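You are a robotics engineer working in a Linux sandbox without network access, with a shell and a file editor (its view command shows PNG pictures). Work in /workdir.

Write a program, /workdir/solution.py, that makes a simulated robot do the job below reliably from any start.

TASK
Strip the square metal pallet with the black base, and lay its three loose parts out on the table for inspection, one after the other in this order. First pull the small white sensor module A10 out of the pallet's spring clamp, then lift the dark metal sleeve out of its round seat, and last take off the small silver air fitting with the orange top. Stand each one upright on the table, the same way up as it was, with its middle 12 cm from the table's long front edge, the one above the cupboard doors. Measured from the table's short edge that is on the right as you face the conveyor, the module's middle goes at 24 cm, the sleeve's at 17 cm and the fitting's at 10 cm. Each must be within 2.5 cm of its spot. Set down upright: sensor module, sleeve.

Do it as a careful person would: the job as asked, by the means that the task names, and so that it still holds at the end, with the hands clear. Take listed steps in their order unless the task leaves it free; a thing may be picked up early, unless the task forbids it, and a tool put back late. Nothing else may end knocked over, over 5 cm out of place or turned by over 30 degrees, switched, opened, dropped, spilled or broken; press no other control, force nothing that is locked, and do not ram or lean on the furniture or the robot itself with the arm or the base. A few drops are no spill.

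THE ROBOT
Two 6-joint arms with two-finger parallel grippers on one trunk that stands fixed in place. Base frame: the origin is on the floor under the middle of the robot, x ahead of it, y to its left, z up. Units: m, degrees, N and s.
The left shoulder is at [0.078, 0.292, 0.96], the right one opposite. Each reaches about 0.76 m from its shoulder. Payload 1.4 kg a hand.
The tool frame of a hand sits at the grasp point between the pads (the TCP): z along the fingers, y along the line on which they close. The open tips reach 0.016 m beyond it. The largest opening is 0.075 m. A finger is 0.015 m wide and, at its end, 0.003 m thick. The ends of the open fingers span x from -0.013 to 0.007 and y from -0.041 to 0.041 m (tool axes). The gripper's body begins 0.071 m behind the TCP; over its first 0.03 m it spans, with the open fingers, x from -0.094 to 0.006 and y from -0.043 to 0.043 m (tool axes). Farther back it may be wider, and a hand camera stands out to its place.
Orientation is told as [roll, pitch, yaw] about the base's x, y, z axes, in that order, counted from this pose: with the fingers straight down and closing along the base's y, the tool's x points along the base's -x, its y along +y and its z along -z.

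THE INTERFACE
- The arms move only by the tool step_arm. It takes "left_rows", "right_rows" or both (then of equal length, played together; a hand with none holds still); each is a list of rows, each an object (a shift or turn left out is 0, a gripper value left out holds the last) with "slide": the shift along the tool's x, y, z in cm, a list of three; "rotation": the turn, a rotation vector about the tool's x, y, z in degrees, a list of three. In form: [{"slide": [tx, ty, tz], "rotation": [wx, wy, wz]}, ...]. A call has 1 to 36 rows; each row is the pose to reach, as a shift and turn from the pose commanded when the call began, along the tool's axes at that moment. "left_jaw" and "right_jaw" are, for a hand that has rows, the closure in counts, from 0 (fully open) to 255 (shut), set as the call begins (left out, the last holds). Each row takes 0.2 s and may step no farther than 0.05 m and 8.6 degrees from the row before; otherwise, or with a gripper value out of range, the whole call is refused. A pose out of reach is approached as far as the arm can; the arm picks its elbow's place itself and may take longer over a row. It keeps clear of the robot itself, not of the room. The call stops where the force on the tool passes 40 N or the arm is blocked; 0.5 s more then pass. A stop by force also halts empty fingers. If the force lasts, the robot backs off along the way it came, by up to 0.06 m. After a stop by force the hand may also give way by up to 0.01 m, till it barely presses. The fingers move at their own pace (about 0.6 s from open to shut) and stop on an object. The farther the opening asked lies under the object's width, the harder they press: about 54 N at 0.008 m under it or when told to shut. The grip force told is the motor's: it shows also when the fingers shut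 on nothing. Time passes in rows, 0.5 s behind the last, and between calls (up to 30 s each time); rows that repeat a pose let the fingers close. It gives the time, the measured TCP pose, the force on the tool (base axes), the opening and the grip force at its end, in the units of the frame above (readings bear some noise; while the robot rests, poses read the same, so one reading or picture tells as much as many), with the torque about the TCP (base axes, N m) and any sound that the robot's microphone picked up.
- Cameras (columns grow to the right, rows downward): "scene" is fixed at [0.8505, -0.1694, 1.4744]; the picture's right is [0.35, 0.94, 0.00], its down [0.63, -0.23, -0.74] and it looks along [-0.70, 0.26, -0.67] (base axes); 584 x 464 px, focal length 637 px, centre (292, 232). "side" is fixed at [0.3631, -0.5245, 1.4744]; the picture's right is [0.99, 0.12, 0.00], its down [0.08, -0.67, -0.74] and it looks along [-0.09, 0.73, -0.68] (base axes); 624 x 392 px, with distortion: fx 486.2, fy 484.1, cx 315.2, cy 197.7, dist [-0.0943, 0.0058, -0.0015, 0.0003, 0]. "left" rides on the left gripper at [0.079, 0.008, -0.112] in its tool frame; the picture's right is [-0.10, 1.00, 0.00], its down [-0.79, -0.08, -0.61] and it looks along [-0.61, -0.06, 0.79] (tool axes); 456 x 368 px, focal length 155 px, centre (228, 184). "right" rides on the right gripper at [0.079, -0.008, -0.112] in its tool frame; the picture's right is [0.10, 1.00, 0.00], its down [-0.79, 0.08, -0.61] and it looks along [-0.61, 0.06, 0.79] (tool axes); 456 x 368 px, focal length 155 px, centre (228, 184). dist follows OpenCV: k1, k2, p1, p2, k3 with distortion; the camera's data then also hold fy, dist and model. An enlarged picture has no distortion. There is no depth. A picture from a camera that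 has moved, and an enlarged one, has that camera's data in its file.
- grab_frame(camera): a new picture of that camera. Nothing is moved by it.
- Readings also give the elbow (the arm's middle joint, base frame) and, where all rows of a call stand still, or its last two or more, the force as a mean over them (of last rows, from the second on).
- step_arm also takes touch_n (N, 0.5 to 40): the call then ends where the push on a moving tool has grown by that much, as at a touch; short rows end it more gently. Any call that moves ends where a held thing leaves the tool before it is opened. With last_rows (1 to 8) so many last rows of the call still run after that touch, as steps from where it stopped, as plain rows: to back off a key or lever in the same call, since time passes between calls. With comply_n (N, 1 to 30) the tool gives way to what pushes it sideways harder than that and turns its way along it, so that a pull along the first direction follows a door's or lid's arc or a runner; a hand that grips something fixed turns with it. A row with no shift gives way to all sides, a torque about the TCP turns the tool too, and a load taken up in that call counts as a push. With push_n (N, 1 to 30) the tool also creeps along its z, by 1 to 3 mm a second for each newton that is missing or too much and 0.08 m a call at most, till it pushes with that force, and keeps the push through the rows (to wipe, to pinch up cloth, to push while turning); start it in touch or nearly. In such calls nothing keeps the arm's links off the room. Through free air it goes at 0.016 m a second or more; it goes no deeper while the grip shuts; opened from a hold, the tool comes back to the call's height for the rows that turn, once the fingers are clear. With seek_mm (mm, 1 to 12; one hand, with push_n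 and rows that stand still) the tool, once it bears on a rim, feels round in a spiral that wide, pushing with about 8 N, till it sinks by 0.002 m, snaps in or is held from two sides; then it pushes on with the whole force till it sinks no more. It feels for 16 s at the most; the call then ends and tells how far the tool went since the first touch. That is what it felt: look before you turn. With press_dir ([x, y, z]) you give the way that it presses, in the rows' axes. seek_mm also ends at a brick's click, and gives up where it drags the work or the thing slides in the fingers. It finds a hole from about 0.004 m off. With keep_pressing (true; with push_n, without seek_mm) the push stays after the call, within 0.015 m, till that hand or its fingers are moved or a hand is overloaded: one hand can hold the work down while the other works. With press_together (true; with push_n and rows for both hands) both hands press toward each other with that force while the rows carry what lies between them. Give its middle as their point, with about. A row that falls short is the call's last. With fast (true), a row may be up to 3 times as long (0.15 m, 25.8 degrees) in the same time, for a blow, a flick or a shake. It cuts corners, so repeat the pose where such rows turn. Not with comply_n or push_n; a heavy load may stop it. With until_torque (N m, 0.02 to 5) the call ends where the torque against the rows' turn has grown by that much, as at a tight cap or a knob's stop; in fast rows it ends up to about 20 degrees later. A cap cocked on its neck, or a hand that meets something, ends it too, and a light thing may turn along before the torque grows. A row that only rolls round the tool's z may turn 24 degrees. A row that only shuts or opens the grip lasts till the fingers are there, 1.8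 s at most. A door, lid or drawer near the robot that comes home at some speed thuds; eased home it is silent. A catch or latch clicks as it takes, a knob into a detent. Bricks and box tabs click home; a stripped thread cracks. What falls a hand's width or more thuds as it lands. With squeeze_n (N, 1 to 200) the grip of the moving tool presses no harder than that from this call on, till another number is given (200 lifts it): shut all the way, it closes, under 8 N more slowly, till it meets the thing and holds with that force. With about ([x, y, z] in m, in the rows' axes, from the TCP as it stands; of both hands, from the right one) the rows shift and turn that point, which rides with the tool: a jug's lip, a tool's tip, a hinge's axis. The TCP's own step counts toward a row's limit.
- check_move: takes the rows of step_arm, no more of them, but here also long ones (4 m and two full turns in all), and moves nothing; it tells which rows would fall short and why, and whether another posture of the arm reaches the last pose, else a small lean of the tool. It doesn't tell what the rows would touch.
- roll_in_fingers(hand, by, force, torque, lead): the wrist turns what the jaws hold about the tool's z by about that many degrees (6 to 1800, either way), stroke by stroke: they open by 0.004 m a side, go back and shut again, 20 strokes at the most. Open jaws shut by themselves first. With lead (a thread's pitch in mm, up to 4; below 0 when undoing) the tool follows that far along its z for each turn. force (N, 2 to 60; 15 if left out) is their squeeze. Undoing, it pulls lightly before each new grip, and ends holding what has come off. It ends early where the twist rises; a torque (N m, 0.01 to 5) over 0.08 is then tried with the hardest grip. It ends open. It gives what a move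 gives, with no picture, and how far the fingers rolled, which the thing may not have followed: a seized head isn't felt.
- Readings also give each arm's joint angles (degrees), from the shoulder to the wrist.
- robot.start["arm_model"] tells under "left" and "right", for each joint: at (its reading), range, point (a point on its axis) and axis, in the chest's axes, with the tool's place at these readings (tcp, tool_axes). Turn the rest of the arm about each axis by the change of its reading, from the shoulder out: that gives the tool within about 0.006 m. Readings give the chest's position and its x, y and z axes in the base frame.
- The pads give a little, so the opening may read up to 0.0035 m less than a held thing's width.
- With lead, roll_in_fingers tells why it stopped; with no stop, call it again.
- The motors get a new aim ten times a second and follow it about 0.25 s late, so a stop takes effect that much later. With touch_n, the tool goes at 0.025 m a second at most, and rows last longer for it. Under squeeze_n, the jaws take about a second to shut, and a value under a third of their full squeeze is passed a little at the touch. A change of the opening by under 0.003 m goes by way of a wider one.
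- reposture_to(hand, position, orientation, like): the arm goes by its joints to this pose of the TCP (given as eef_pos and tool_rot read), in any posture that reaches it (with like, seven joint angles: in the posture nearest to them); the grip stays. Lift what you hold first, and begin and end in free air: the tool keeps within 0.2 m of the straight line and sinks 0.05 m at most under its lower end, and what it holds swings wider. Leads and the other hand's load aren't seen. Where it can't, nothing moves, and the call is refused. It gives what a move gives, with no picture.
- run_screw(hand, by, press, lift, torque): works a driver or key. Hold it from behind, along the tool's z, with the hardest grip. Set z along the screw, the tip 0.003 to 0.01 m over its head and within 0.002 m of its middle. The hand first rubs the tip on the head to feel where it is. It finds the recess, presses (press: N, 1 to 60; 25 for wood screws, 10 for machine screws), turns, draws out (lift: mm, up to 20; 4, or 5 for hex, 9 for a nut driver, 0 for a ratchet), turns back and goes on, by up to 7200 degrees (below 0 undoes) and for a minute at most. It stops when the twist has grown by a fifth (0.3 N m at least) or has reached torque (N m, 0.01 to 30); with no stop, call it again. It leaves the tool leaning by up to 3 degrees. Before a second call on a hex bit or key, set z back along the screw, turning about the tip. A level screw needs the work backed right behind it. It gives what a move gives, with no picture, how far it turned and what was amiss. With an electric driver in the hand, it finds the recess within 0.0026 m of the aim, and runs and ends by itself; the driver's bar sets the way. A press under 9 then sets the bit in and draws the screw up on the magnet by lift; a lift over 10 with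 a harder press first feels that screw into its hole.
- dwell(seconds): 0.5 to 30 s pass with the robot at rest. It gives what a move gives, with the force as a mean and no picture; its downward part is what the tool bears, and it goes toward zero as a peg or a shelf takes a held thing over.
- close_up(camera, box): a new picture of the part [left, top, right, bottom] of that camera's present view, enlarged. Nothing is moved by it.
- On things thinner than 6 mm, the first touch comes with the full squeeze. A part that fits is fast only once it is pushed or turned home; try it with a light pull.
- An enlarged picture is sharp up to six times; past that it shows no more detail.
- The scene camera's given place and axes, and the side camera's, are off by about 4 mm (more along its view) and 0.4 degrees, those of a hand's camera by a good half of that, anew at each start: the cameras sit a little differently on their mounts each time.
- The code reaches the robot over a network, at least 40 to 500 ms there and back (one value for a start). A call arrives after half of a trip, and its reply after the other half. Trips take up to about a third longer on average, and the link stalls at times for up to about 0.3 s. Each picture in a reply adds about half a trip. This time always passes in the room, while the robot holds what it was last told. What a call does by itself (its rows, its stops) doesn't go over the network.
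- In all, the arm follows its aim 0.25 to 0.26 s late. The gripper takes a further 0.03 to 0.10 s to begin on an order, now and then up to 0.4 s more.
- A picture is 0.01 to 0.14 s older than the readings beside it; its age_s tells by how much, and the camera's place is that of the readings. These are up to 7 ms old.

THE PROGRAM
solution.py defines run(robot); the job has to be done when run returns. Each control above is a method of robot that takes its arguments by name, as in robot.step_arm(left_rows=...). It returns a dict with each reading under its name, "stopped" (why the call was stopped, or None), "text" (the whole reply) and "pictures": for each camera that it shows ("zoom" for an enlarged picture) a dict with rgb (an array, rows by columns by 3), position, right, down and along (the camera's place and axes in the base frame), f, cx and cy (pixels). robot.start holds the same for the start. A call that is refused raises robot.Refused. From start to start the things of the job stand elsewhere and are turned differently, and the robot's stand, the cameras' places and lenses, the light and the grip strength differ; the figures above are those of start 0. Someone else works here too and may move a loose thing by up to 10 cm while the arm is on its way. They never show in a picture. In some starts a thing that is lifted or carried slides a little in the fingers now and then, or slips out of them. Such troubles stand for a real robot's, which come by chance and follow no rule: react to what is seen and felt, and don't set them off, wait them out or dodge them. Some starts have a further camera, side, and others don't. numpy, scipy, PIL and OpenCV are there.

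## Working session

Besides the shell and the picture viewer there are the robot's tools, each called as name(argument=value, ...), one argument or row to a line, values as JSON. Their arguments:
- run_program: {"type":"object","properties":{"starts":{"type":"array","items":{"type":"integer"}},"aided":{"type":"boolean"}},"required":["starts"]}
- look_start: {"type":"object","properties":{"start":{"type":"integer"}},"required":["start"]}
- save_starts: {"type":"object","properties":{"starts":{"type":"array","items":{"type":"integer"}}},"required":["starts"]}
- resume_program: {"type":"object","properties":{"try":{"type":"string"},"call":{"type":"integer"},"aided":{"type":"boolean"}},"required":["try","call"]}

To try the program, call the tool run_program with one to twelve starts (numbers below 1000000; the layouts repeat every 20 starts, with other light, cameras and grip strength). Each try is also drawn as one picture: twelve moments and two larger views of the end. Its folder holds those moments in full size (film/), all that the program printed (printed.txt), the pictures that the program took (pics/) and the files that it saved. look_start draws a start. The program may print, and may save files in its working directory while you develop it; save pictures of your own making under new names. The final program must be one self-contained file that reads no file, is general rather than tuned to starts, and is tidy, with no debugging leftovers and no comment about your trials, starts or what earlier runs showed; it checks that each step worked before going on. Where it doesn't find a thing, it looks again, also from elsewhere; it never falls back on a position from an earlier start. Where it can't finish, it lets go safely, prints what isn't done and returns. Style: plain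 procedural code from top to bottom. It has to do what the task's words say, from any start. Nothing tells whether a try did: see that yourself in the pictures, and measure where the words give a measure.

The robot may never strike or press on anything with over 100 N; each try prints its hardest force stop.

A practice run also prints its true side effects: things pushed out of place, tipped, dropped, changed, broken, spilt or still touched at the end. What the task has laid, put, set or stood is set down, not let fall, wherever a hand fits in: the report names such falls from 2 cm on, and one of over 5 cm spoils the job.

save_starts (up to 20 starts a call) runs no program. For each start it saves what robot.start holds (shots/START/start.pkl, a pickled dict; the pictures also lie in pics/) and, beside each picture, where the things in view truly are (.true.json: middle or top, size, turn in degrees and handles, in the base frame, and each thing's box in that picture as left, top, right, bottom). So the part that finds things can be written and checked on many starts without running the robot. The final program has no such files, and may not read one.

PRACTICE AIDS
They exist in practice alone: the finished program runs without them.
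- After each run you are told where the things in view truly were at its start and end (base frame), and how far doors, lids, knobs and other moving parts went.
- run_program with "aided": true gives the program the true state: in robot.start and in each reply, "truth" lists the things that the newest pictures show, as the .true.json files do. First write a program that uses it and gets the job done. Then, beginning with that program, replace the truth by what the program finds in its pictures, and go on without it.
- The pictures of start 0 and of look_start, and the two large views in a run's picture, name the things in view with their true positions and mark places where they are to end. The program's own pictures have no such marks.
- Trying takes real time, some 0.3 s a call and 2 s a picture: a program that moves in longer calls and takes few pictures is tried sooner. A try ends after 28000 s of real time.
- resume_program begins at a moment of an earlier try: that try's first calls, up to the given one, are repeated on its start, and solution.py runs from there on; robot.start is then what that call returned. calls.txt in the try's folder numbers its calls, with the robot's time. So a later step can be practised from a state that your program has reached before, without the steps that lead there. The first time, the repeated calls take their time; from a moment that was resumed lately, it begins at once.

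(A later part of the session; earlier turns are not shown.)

View /workdir/m_scene.png

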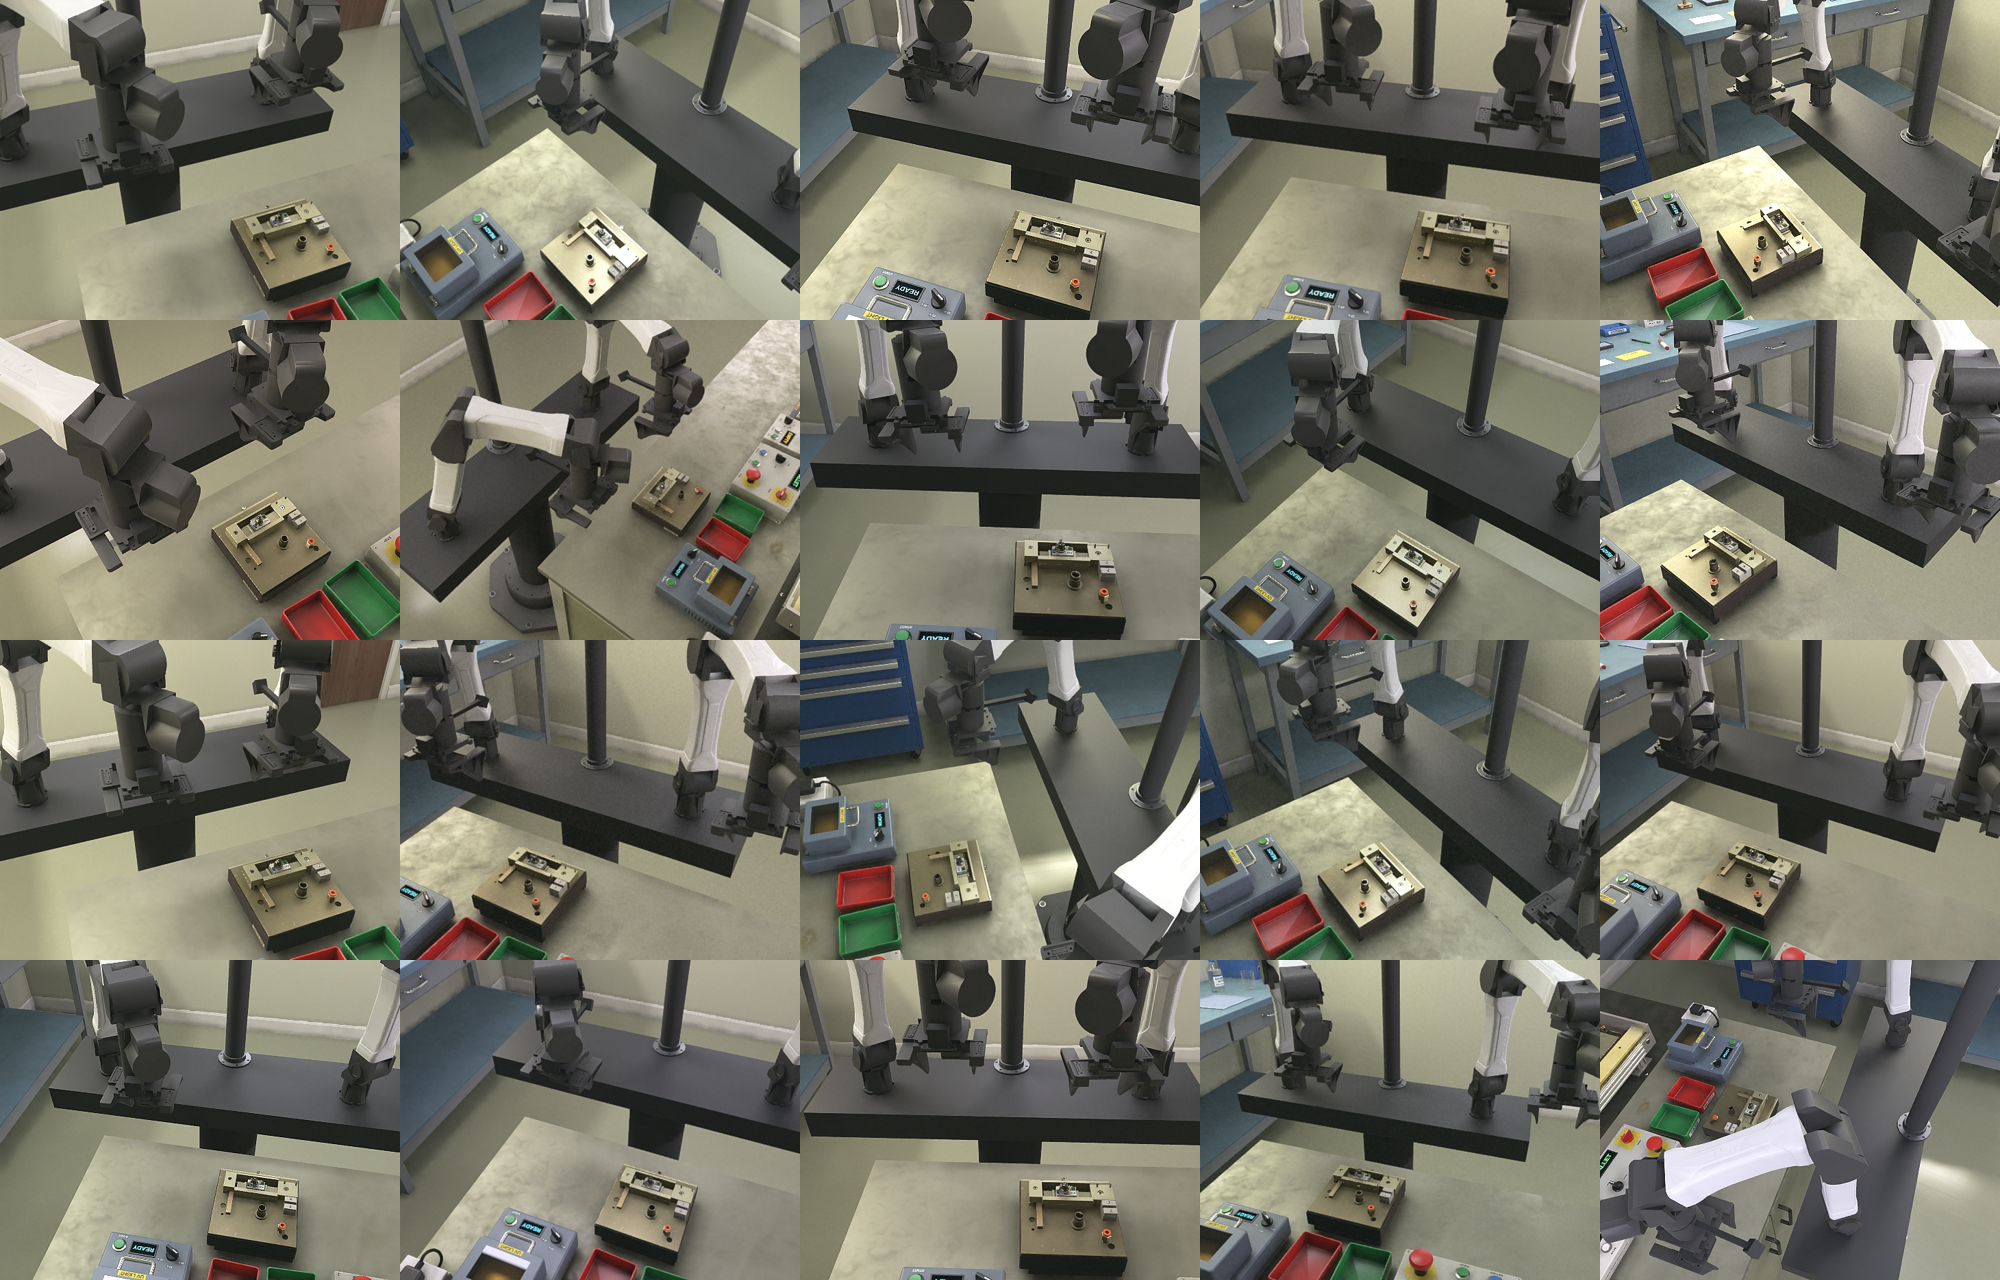

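View /workdir/m_side.png

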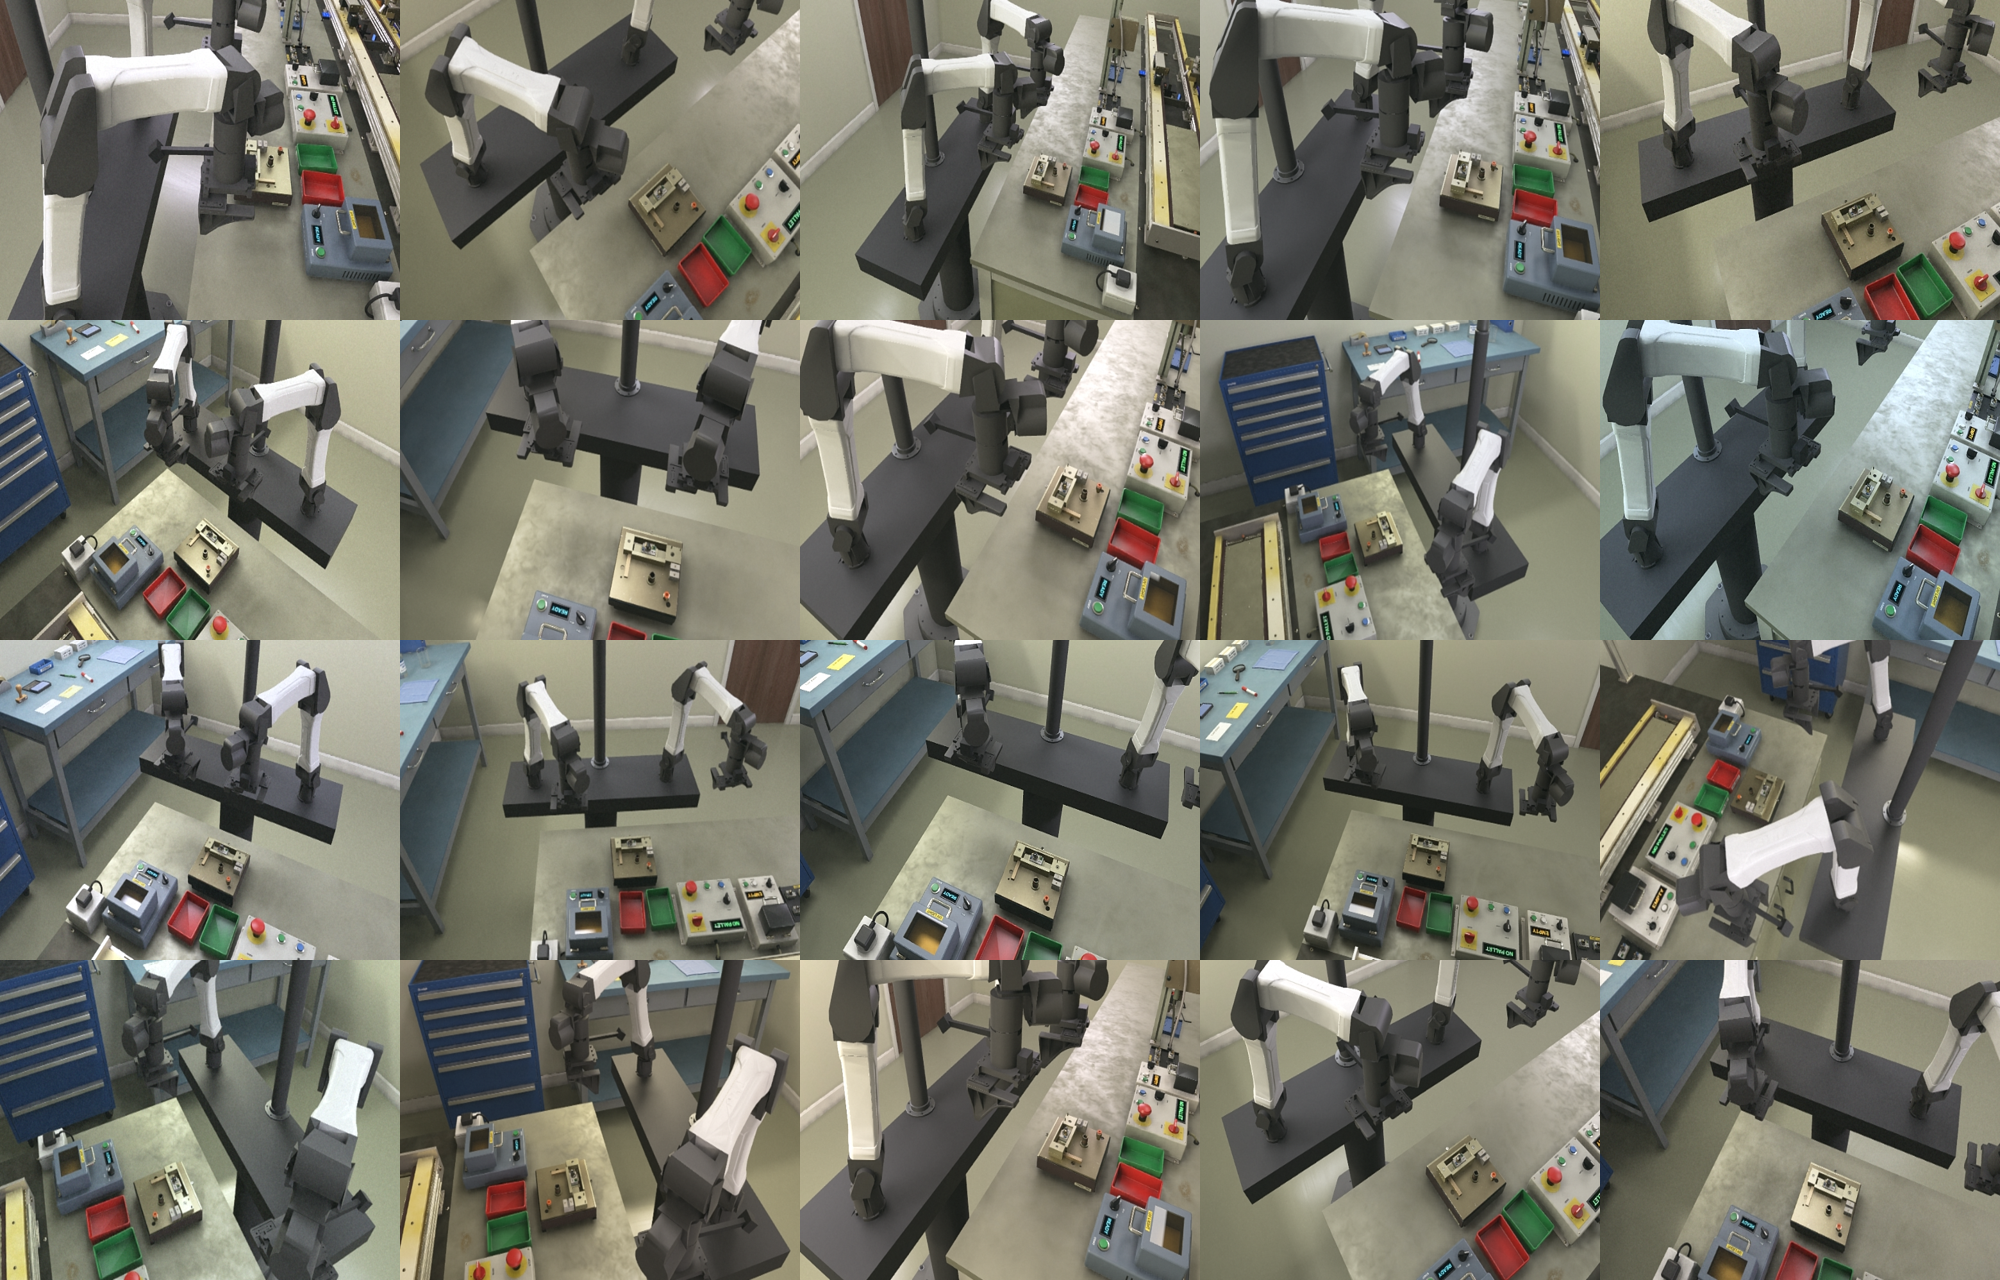

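View /workdir/m_right.png

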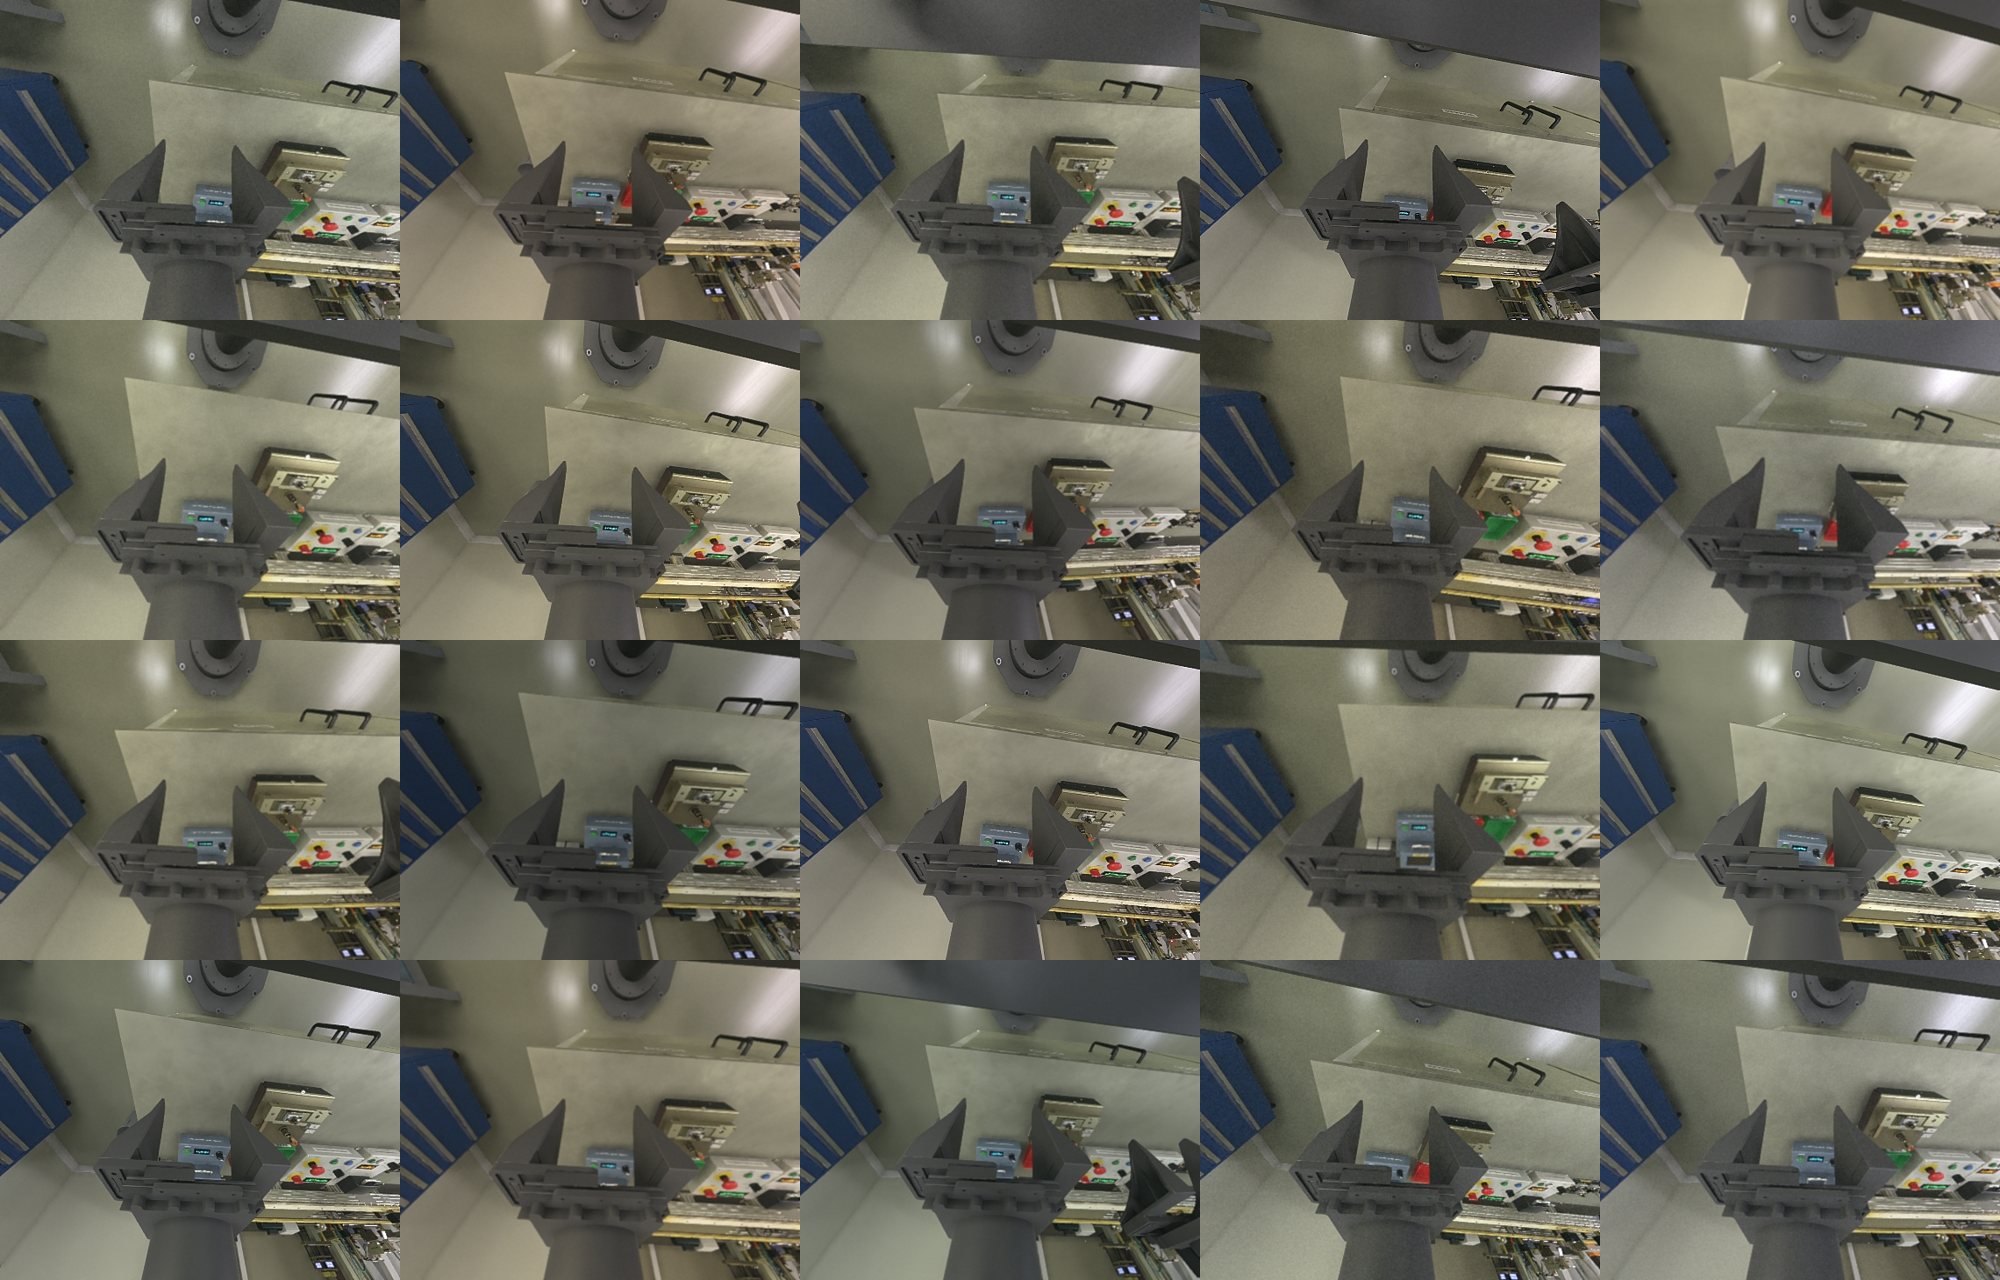

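```bash
cd /workdir; cat > lib0.py <<'E'
import numpy as np, cv2, pickle, json
from scipy.spatial.transform import Rotation as Rot
R0=np.diag([-1.,1.,-1.])
def rpy2R(r): return Rot.from_euler('xyz',r,degrees=True).as_matrix()@R0
def R2rpy(R): return Rot.from_matrix(R@R0).as_euler('xyz',degrees=True)
def project(p,P):
    d=np.atleast_2d(P)-p['position']
    z=d@p['along']; x=d@p['right']/z; y=d@p['down']/z
    if 'dist' in p:
        k1,k2,p1,p2,k3=p['dist']; r2=x*x+y*y; s=1+k1*r2+k2*r2**2+k3*r2**3
        x,y=x*s+2*p1*x*y+p2*(r2+2*x*x), y*s+p1*(r2+2*y*y)+2*p2*x*y
    return np.stack([p['cx']+p['f']*x,p['cy']+p.get('fy',p['f'])*y],-1)
class Arm:
    def __init__(s,robot,h):
        s.r=robot;s.h=h;s.last=robot.start
        s.p=np.array(robot.start[h+'_eef_pos']);s.R=rpy2R(robot.start[h+'_tool_rot'])
    def meas(s): return np.array(s.last[s.h+'_eef_pos']),rpy2R(s.last[s.h+'_tool_rot'])
    def go(s,p,rpy=None,step=0.03,jaw=None,hold=1,**kw):
        R=s.R if rpy is None else rpy2R(rpy)
        d=s.R.T@(np.array(p)-s.p); w=Rot.from_matrix(s.R.T@R).as_rotvec(degrees=True)
        n=int(max(1,np.ceil(np.linalg.norm(d)/step),np.ceil(np.linalg.norm(w)/7)))
        rows=[{'slide':list(map(float,d*100*min(i,n)/n)),'rotation':list(map(float,w*min(i,n)/n))} for i in range(1,n+1+hold)]
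        a={s.h+'_rows':rows}
        if jaw is not None: a[s.h+'_jaw']=int(jaw)
        s.last=s.r.step_arm(**a,**kw)
        s.p=np.array(p,float);s.R=R
        m=s.last
        print(s.h,'cmd',np.round(p,4),np.round(R2rpy(R),1),'got',m[s.h+'_eef_pos'],m[s.h+'_tool_rot'],'F',m[s.h+'_wrist_force'],'op',m[s.h+'_opening'],'gf',m[s.h+'_grasp_force'],'q',m[s.h+'_joint angles'],'t',m['time_s'],m['stopped'],list(m.get('pictures',{})))
        return m
def truth(m):
    T=m['truth']
    return T
E
cat > ex1.py <<'E'
def run(robot):
    s=robot.start
    print(type(s['truth']), str(s['truth'])[:600])
    out={}
    for c in ['scene']:
        p=s['pictures'][c]
        uv=project(p,np.array([[0.46,0.15,0.85]]))[0]
        m=robot.close_up(camera=c,box=[int(uv[0]-90),int(uv[1]-80),int(uv[0]+90),int(uv[1]+80)])
        print(m['text']); print({k:v for k,v in m['pictures']['zoom'].items() if k!='rgb'}, m['pictures']['zoom']['rgb'].shape, list(m))
        uv=project(p,np.array([[0.43,0.146,0.875]]))[0]
        m=robot.close_up(camera=c,box=[int(uv[0]-40),int(uv[1]-35),int(uv[0]+40),int(uv[1]+35)])
        uv=project(p,np.array([[0.495,0.18,0.86]]))[0]
        m=robot.close_up(camera=c,box=[int(uv[0]-40),int(uv[1]-35),int(uv[0]+40),int(uv[1]+35)])
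    L=Arm(robot,'left'); Rr=Arm(robot,'right')
    Rr.go([0.28,-0.35,1.05],[0,0,0])
    m=L.go([0.46,0.15,0.96],[0,0,0]); print(m['text'])
    m=robot.grab_frame(camera='left'); print(m['text'])
    m=robot.close_up(camera='left',box=[128,60,328,220]); print(m['text'])
    m=L.go([0.43,0.146,0.92],[0,0,0])
    m=robot.close_up(camera='left',box=[128,60,328,220]); 
    m=robot.close_up(camera='left',box=[178,120,278,200]); 
    m=L.go([0.43,0.146,0.92],[0,0,-90])
    m=robot.close_up(camera='left',box=[128,60,328,220]); 
    m=robot.close_up(camera='left',box=[178,120,278,200]); 
    m=L.go([0.49,0.18,0.92],[0,0,0])
    m=robot.close_up(camera='left',box=[128,60,328,220]); 
    m=L.go([0.30,0.40,1.0],[0,0,0])
    p=s['pictures']['side']
    uv=project(p,np.array([[0.46,0.15,0.85]]))[0]
    m=robot.close_up(camera='side',box=[int(uv[0]-55),int(uv[1]-50),int(uv[0]+55),int(uv[1]+50)])
E
cat lib0.py ex1.py > solution.py
```

```text
(no output)
```

run_program(
  starts=[0],
  aided=true,
)

```text
start 0: the program ran to its end; ended at 21 s after 17 calls; force stops 0; side effects: none; picture: runs/002_start0/film.png
truly, at the start (base frame, m): sensor module middle [0.43, 0.146, 0.872], turned -90.0 degrees; machine table front strip top [0.418, 0.9, 0.8], turned -90.0 degrees; worn lens sleeve middle [0.481, 0.162, 0.858], turned -90.0 degrees; air fitting middle [0.51, 0.2, 0.857], turned -90.0 degrees; nest jaw middle [0.44, 0.115, 0.852], slid to 0.0004 (shut 0.0, open 0.006); workpiece pallet middle [0.46, 0.15, 0.835], turned -90.0 degrees; start button middle [0.592, -0.075, 0.853], slid to -0.0 (shut 0.0, open 0.003); timer dial middle [0.594, 0.02, 0.859], turned to -60.0 degrees (shut -60.0, open 60.0); curing box middle [0.665, -0.025, 0.828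], turned -90.0 degrees; emergency stop button middle [0.61, 0.328, 0.881], slid to 0.0 (shut 0.0, open 0.007); curing box lid middle [0.699, -0.025, 0.884], turned to -0.0 degrees (shut 0.0, open 105.0); feed button middle [0.594, 0.395, 0.855], slid to -0.0 (shut 0.0, open 0.003); green pass box middle [0.63, 0.225, 0.817], turned -88.0 degrees; red reject box middle [0.634, 0.125, 0.817], turned -93.0 degrees; curing box cord middle [0.721, -0.152, 0.823]; return button middle [0.594, 0.448, 0.855], slid to -0.0 (shut 0.0, open 0.003)
truly, at the end (base frame, m): sensor module middle [0.43, 0.146, 0.872], turned -90.0 degrees; machine table front strip top [0.418, 0.9, 0.8], turned -90.0 degrees; worn lens sleeve middle [0.481, 0.162, 0.858], turned -90.0 degrees; air fitting middle [0.51, 0.2, 0.857], turned -90.0 degrees; feed button middle [0.594, 0.395, 0.855], slid to -0.0 (shut 0.0, open 0.003); workpiece pallet middle [0.46, 0.15, 0.835], turned -90.0 degrees; return button middle [0.594, 0.448, 0.855], slid to -0.0 (shut 0.0, open 0.003); emergency stop button middle [0.61, 0.328, 0.881], slid to 0.0 (shut 0.0, open 0.007); nest jaw middle [0.44, 0.115, 0.852], slid to 0.0004 (shut 0.0, open 0.006); test button middle [0.592, 0.545, 0.843], slid to -0.0 (shut 0.0, open 0.003); store button middle [0.592, 0.578, 0.843], slid to -0.0 (shut 0.0, open 0.003); nest switch middle [0.645, 0.45, 0.861], turned to 0.0 degrees (shut 0.0, open 90.0); start button middle [0.592, -0.075, 0.853], slid to -0.0 (shut 0.0, open 0.003); trim dial middle [0.6, 0.632, 0.849], turned to 0.0 degrees (shut -90.0, open 90.0); green pass box middle [0.63, 0.225, 0.817], turned -88.0 degrees; main switch middle [0.7, 0.328, 0.862], turned to 90.0 degrees (shut 0.0, open 90.0)
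truly, parts that move: nest jaw slides from 0 (shut) to 6 (open) mm: 0.4 at the start, 0.4 to 0.4 on the way, 0.4 at the end; start button slides from 0 (shut) to 3 (open) mm: -0 at the start, -0 to -0 on the way, -0 at the end; timer dial turns from -60 (shut) to 60 (open) degrees: -60 at the start, -60 to -60 on the way, -60 at the end; emergency stop button slides from 0 (shut) to 7 (open) mm: 0 at the start, 0 to 0 on the way, 0 at the end; curing box lid turns from 0 (shut) to 105 (open) degrees: -0 at the start, -0 to -0 on the way, -0 at the end; feed button slides from 0 (shut) to 3 (open) mm: -0 at the start, -0 to -0 on the way, -0 at the end; return button slides from 0 (shut) to 3 (open) mm: -0 at the start, -0 to -0 on the way, -0 at the end; main switch turns from 0 (shut) to 90 (open) degrees: 90 at the start, 90 to 90 on the way, 90 at the end
7, 0.868]}, {'name': 'nest jaw', 'centre': [0.44, 0.115, 0.852], 'moves': 's
2.90 times; it has an f, cx and cy of its own
{'position': array([ 0.8505, -0.1694,  1.4744]), 'right': array([0.3452, 0.9385, 0.    ]), 'down': array([ 0.6294, -0.2315, -0.7418]), 'along': array([-0.6962,  0.2561, -0.6706]), 'f': 1848.5, 'cx': -102.4, 'cy': -110.2, 'age_s': 0.107} (464, 584, 3) ['stopped', 'text', '2.90 times; it has an f, cx and cy of its own', 'truth', 'pictures']
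right cmd [ 0.28 -0.35  1.05] [0. 0. 0.] got [0.2897, -0.3057, 1.0336] [-0.7, -0.1, -0.1] F [1.5, -0.1, 1.0] op 0.075 gf 0.0 q [-0.8, 1.3, 0.0, 91.0, 87.6, 90.7, -0.7] t 3.6 None []
left cmd [0.46 0.15 0.96] [0. 0. 0.] got [0.458, 0.1491, 0.9639] [-1.8, -5.0, 0.0] F [-8.8, 2.3, -5.5] op 0.075 gf 0.0 q [18.8, 42.3, 0.0, 49.6, 82.8, 89.9, 18.7] t 5.8 None []
time_s: 5.8
left_eef_pos: [0.458, 0.1491, 0.9639]
left_tool_rot: [-1.8, -5.0, 0.0]
left_wrist_force: [-8.8, 2.3, -5.5]
left_moment: [-0.18, -0.64, -0.01]
left_opening: 0.075
left_grasp_force: 0.0
left_joint angles: [18.8, 42.3, 0.0, 49.6, 82.8, 89.9, 18.7]
left_elbow: [0.247, 0.2361, 1.1548]
left hand out of reach, approached as far as the arm can: row 7 (row 7: joint 4 at its end (1 is at the shoulder); short by 0.021 m and 1.0 degrees)
right_eef_pos: [0.2896, -0.3057, 1.0336]
right_tool_rot: [-0.6, -0.1, -0.1]
right_wrist_force: [2.7, 0.8, 1.0]
right_moment: [-0.07, -0.02, -0.03]
right_opening: 0.075
right_grasp_force: 0.1
right_joint angles: [-0.8, 1.3, 0.0, 91.0, 87.6, 90.6, -0.7]
right_elbow: [0.086, -0.3002, 1.2241]
left joints allow a turn about the tool's z of: [140.0, -100.0]
chest position: [-0.0001, -0.0, 0.9599]
chest axes: [[1.0, 0.0, 0.0], [0.0, 1.0, 0.0], [0.0, 0.0, 1.0]]
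taken
2.28 times; it has an f, cx and cy of its own
left cmd [0.43  0.146 0.92 ] [0. 0. 0.] got [0.4117, 0.1523, 0.9239] [-0.1, 0.0, -0.2] F [5.0, -1.5, 1.1] op 0.075 gf 0.1 q [20.5, 34.7, 0.0, 72.0, 73.3, 89.9, 20.2] t 8.1 None []
left cmd [0.43  0.146 0.92 ] [  0.   0. -90.] got [0.4105, 0.1519, 0.9217] [-0.2, -0.1, -89.4] F [-2.4, 2.0, -2.4] op 0.075 gf 0.0 q [28.6, 29.5, 0.0, 80.6, 70.1, 89.8, -60.8] t 12.6 None []
left cmd [0.49 0.18 0.92] [0. 0. 0.] got [0.4718, 0.1823, 0.9284] [-0.4, -1.4, -0.4] F [-7.3, 1.4, -1.9] op 0.075 gf 0.1 q [14.5, 47.4, 0.0, 49.3, 81.8, 90.0, 14.1] t 17.1 None []
left cmd [0.3 0.4 1. ] [0. 0. 0.] got [0.2805, 0.4069, 1.0019] [0.6, -0.4, 0.1] F [4.1, 0.5, 1.7] op 0.075 gf 0.1 q [-21.8, 2.4, 0.0, 97.0, 79.9, 90.4, -21.7] t 20.7 None []
```

```bash
cd /workdir; ls runs/002_start0 runs/002_start0/*/; cat runs/002_start0/calls.txt; head -c 1500 runs/002_start0/printed.txt
```

```text
runs/002_start0:
calls.txt
film
film.png
pics
printed.txt
solution.py

runs/002_start0/film/:
00_0s.png
01_0s.png
02_6s.png
03_6s.png
04_6s.png
05_13s.png
06_13s.png
07_21s.png
08_21s.png
09_21s.png
10_21s.png
11_21s.png

runs/002_start0/pics/:
000_left.json
000_left.png
000_right.json
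000_right.png
000_scene.json
000_scene.png
000_side.json
000_side.png
001_zoom.json
001_zoom.png
002_zoom.json
002_zoom.png
003_zoom.json
003_zoom.png
007_left.json
007_left.png
008_zoom.json
008_zoom.png
010_zoom.json
010_zoom.png
011_zoom.json
011_zoom.png
014_zoom.json
014_zoom.png
015_zoom.json
015_zoom.png
017_zoom.json
017_zoom.png
020_zoom.json
020_zoom.png
1 0.2 s close_up
2 0.7 s close_up
3 1.1 s close_up
4 3.6 s step_arm
5 5.8 s step_arm
6 6.1 s grab_frame
7 6.6 s close_up
8 8.1 s step_arm
9 8.4 s close_up
10 8.8 s close_up
11 12.6 s step_arm
12 12.9 s close_up
13 13.4 s close_up
14 17.1 s step_arm
15 17.4 s close_up
16 20.7 s step_arm
17 21.0 s close_up
<class 'list'> [{'name': 'sensor module', 'centre': [0.43, 0.146, 0.872], 'size': [0.034, 0.022, 0.027], 'yaw': -90.0, 'tilt': 0, 'foot_top_z': [0.859, 0.886]}, {'name': 'machine table front strip', 'top': [0.418, 0.9, 0.8], 'size': [2.16, 0.24], 'yaw': -90.0}, {'name': 'worn lens sleeve', 'centre': [0.481, 0.162, 0.858], 'size': [0.015, 0.014, 0.023], 'yaw': -90.0, 'tilt': 0, 'foot_top_z': [0.847, 0.87]}, {'name': 'air fitting', 'centre': [0.51, 0.2, 0.857], 'size': [0.015, 0.013, 0.021], 'yaw': -90.0, 'tilt': 0, 'foot_top_z': [0.847, 0.868]}, {'name': 'nest jaw', 'centre': [0.44, 0.115, 0.852], 'moves': 's
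2.90 times; it has an f, cx and cy of its own
{'position': array([ 0.8505, -0.1694,  1.4744]), 'right': array([0.3452, 0.9385, 0.    ]), 'down': array([ 0.6294, -0.2315, -0.7418]), 'along': array([-0.6962,  0.2561, -0.6706]), 'f': 1848.5, 'cx': -102.4, 'cy': -110.2, 'age_s': 0.107} (464, 584, 3) ['stopped', 'text', '2.90 times; it has an f, cx and cy of its own', 'truth', 'pictures']
right cmd [ 0.28 -0.35  1.05] [0. 0. 0.] got [0.2897, -0.3057, 1.0336] [-0.7, -0.1, -0.1] F [1.5, -0.1, 1.0] op 0.075 gf 0.0 q [-0.8, 1.3, 0.0, 91.0, 87.6, 90.7, -0.7] t 3.6 None []
left cmd [0.46 0.15 0.96] [0. 0. 0.] got [0.458, 0.1491, 0.9639] [-1.8, -5.0, 0.0] F [-8.8, 2.3, -5.5] op 0.075 gf 0.0 q [18.8, 42.3, 0.0, 49.6, 82.8, 89.9, 18.7] t 5.8 None []
time_s: 5.8
left_eef_pos: [0.458, 0.1491, 0.9639]
left_tool_rot: [-1.8, -5.0, 0.0]
left_wrist_force: [-8.8, 2.3, -5.5]
left_moment: [-0.18
```

View /workdir/runs/002_start0/film.png

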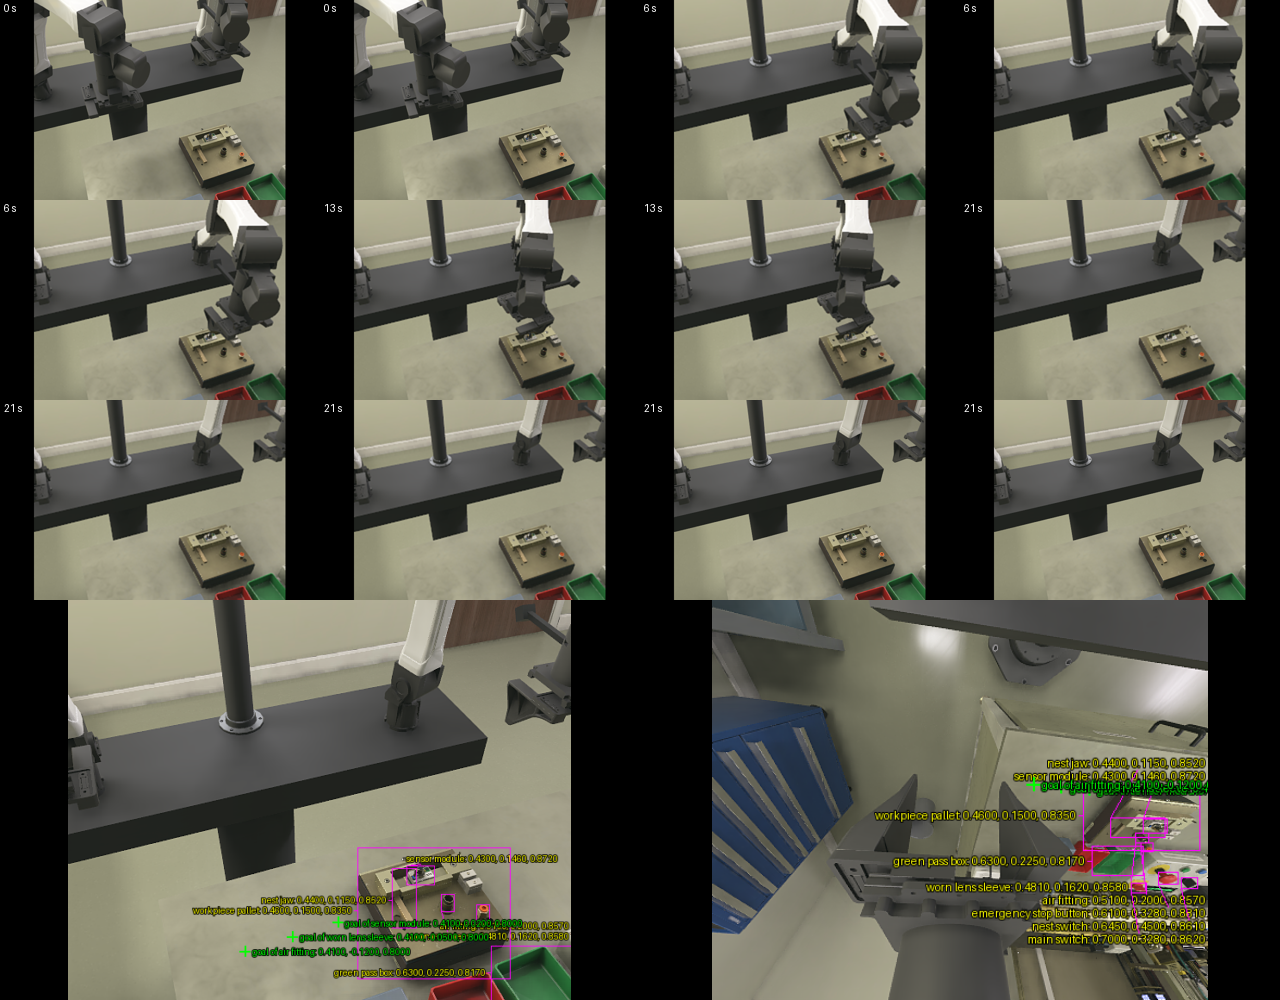

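```bash
cd /workdir; cat > mont.py <<'E'
import sys
from PIL import Image, ImageDraw
out=sys.argv[1]; cols=int(sys.argv[2]); sc=float(sys.argv[3]); fs=sys.argv[4:]
ims=[Image.open(f).convert('RGB') for f in fs]
w=int(max(i.width for i in ims)*sc);h=int(max(i.height for i in ims)*sc)
M=Image.new('RGB',(w*cols,h*((len(ims)+cols-1)//cols)))
for i,(im,f) in enumerate(zip(ims,fs)):
    im=im.resize((int(im.width*sc),int(im.height*sc)),Image.LANCZOS)
    ImageDraw.Draw(im).text((3,3),'/'.join(f.split('/')[-3:]),fill=(255,255,0))
    M.paste(im,((i%cols)*w,(i//cols)*h))
M.save(out)
E
P=runs/002_start0/pics; python3 mont.py v1.png 2 1.5 $P/001_zoom.png $P/002_zoom.png $P/003_zoom.png $P/020_zoom.png; python3 mont.py v2.png 3 1.4 $P/007_left.png $P/008_zoom.png $P/010_zoom.png $P/011_zoom.png $P/014_zoom.png $P/015_zoom.png $P/017_zoom.png
```

```text
(no output)
```

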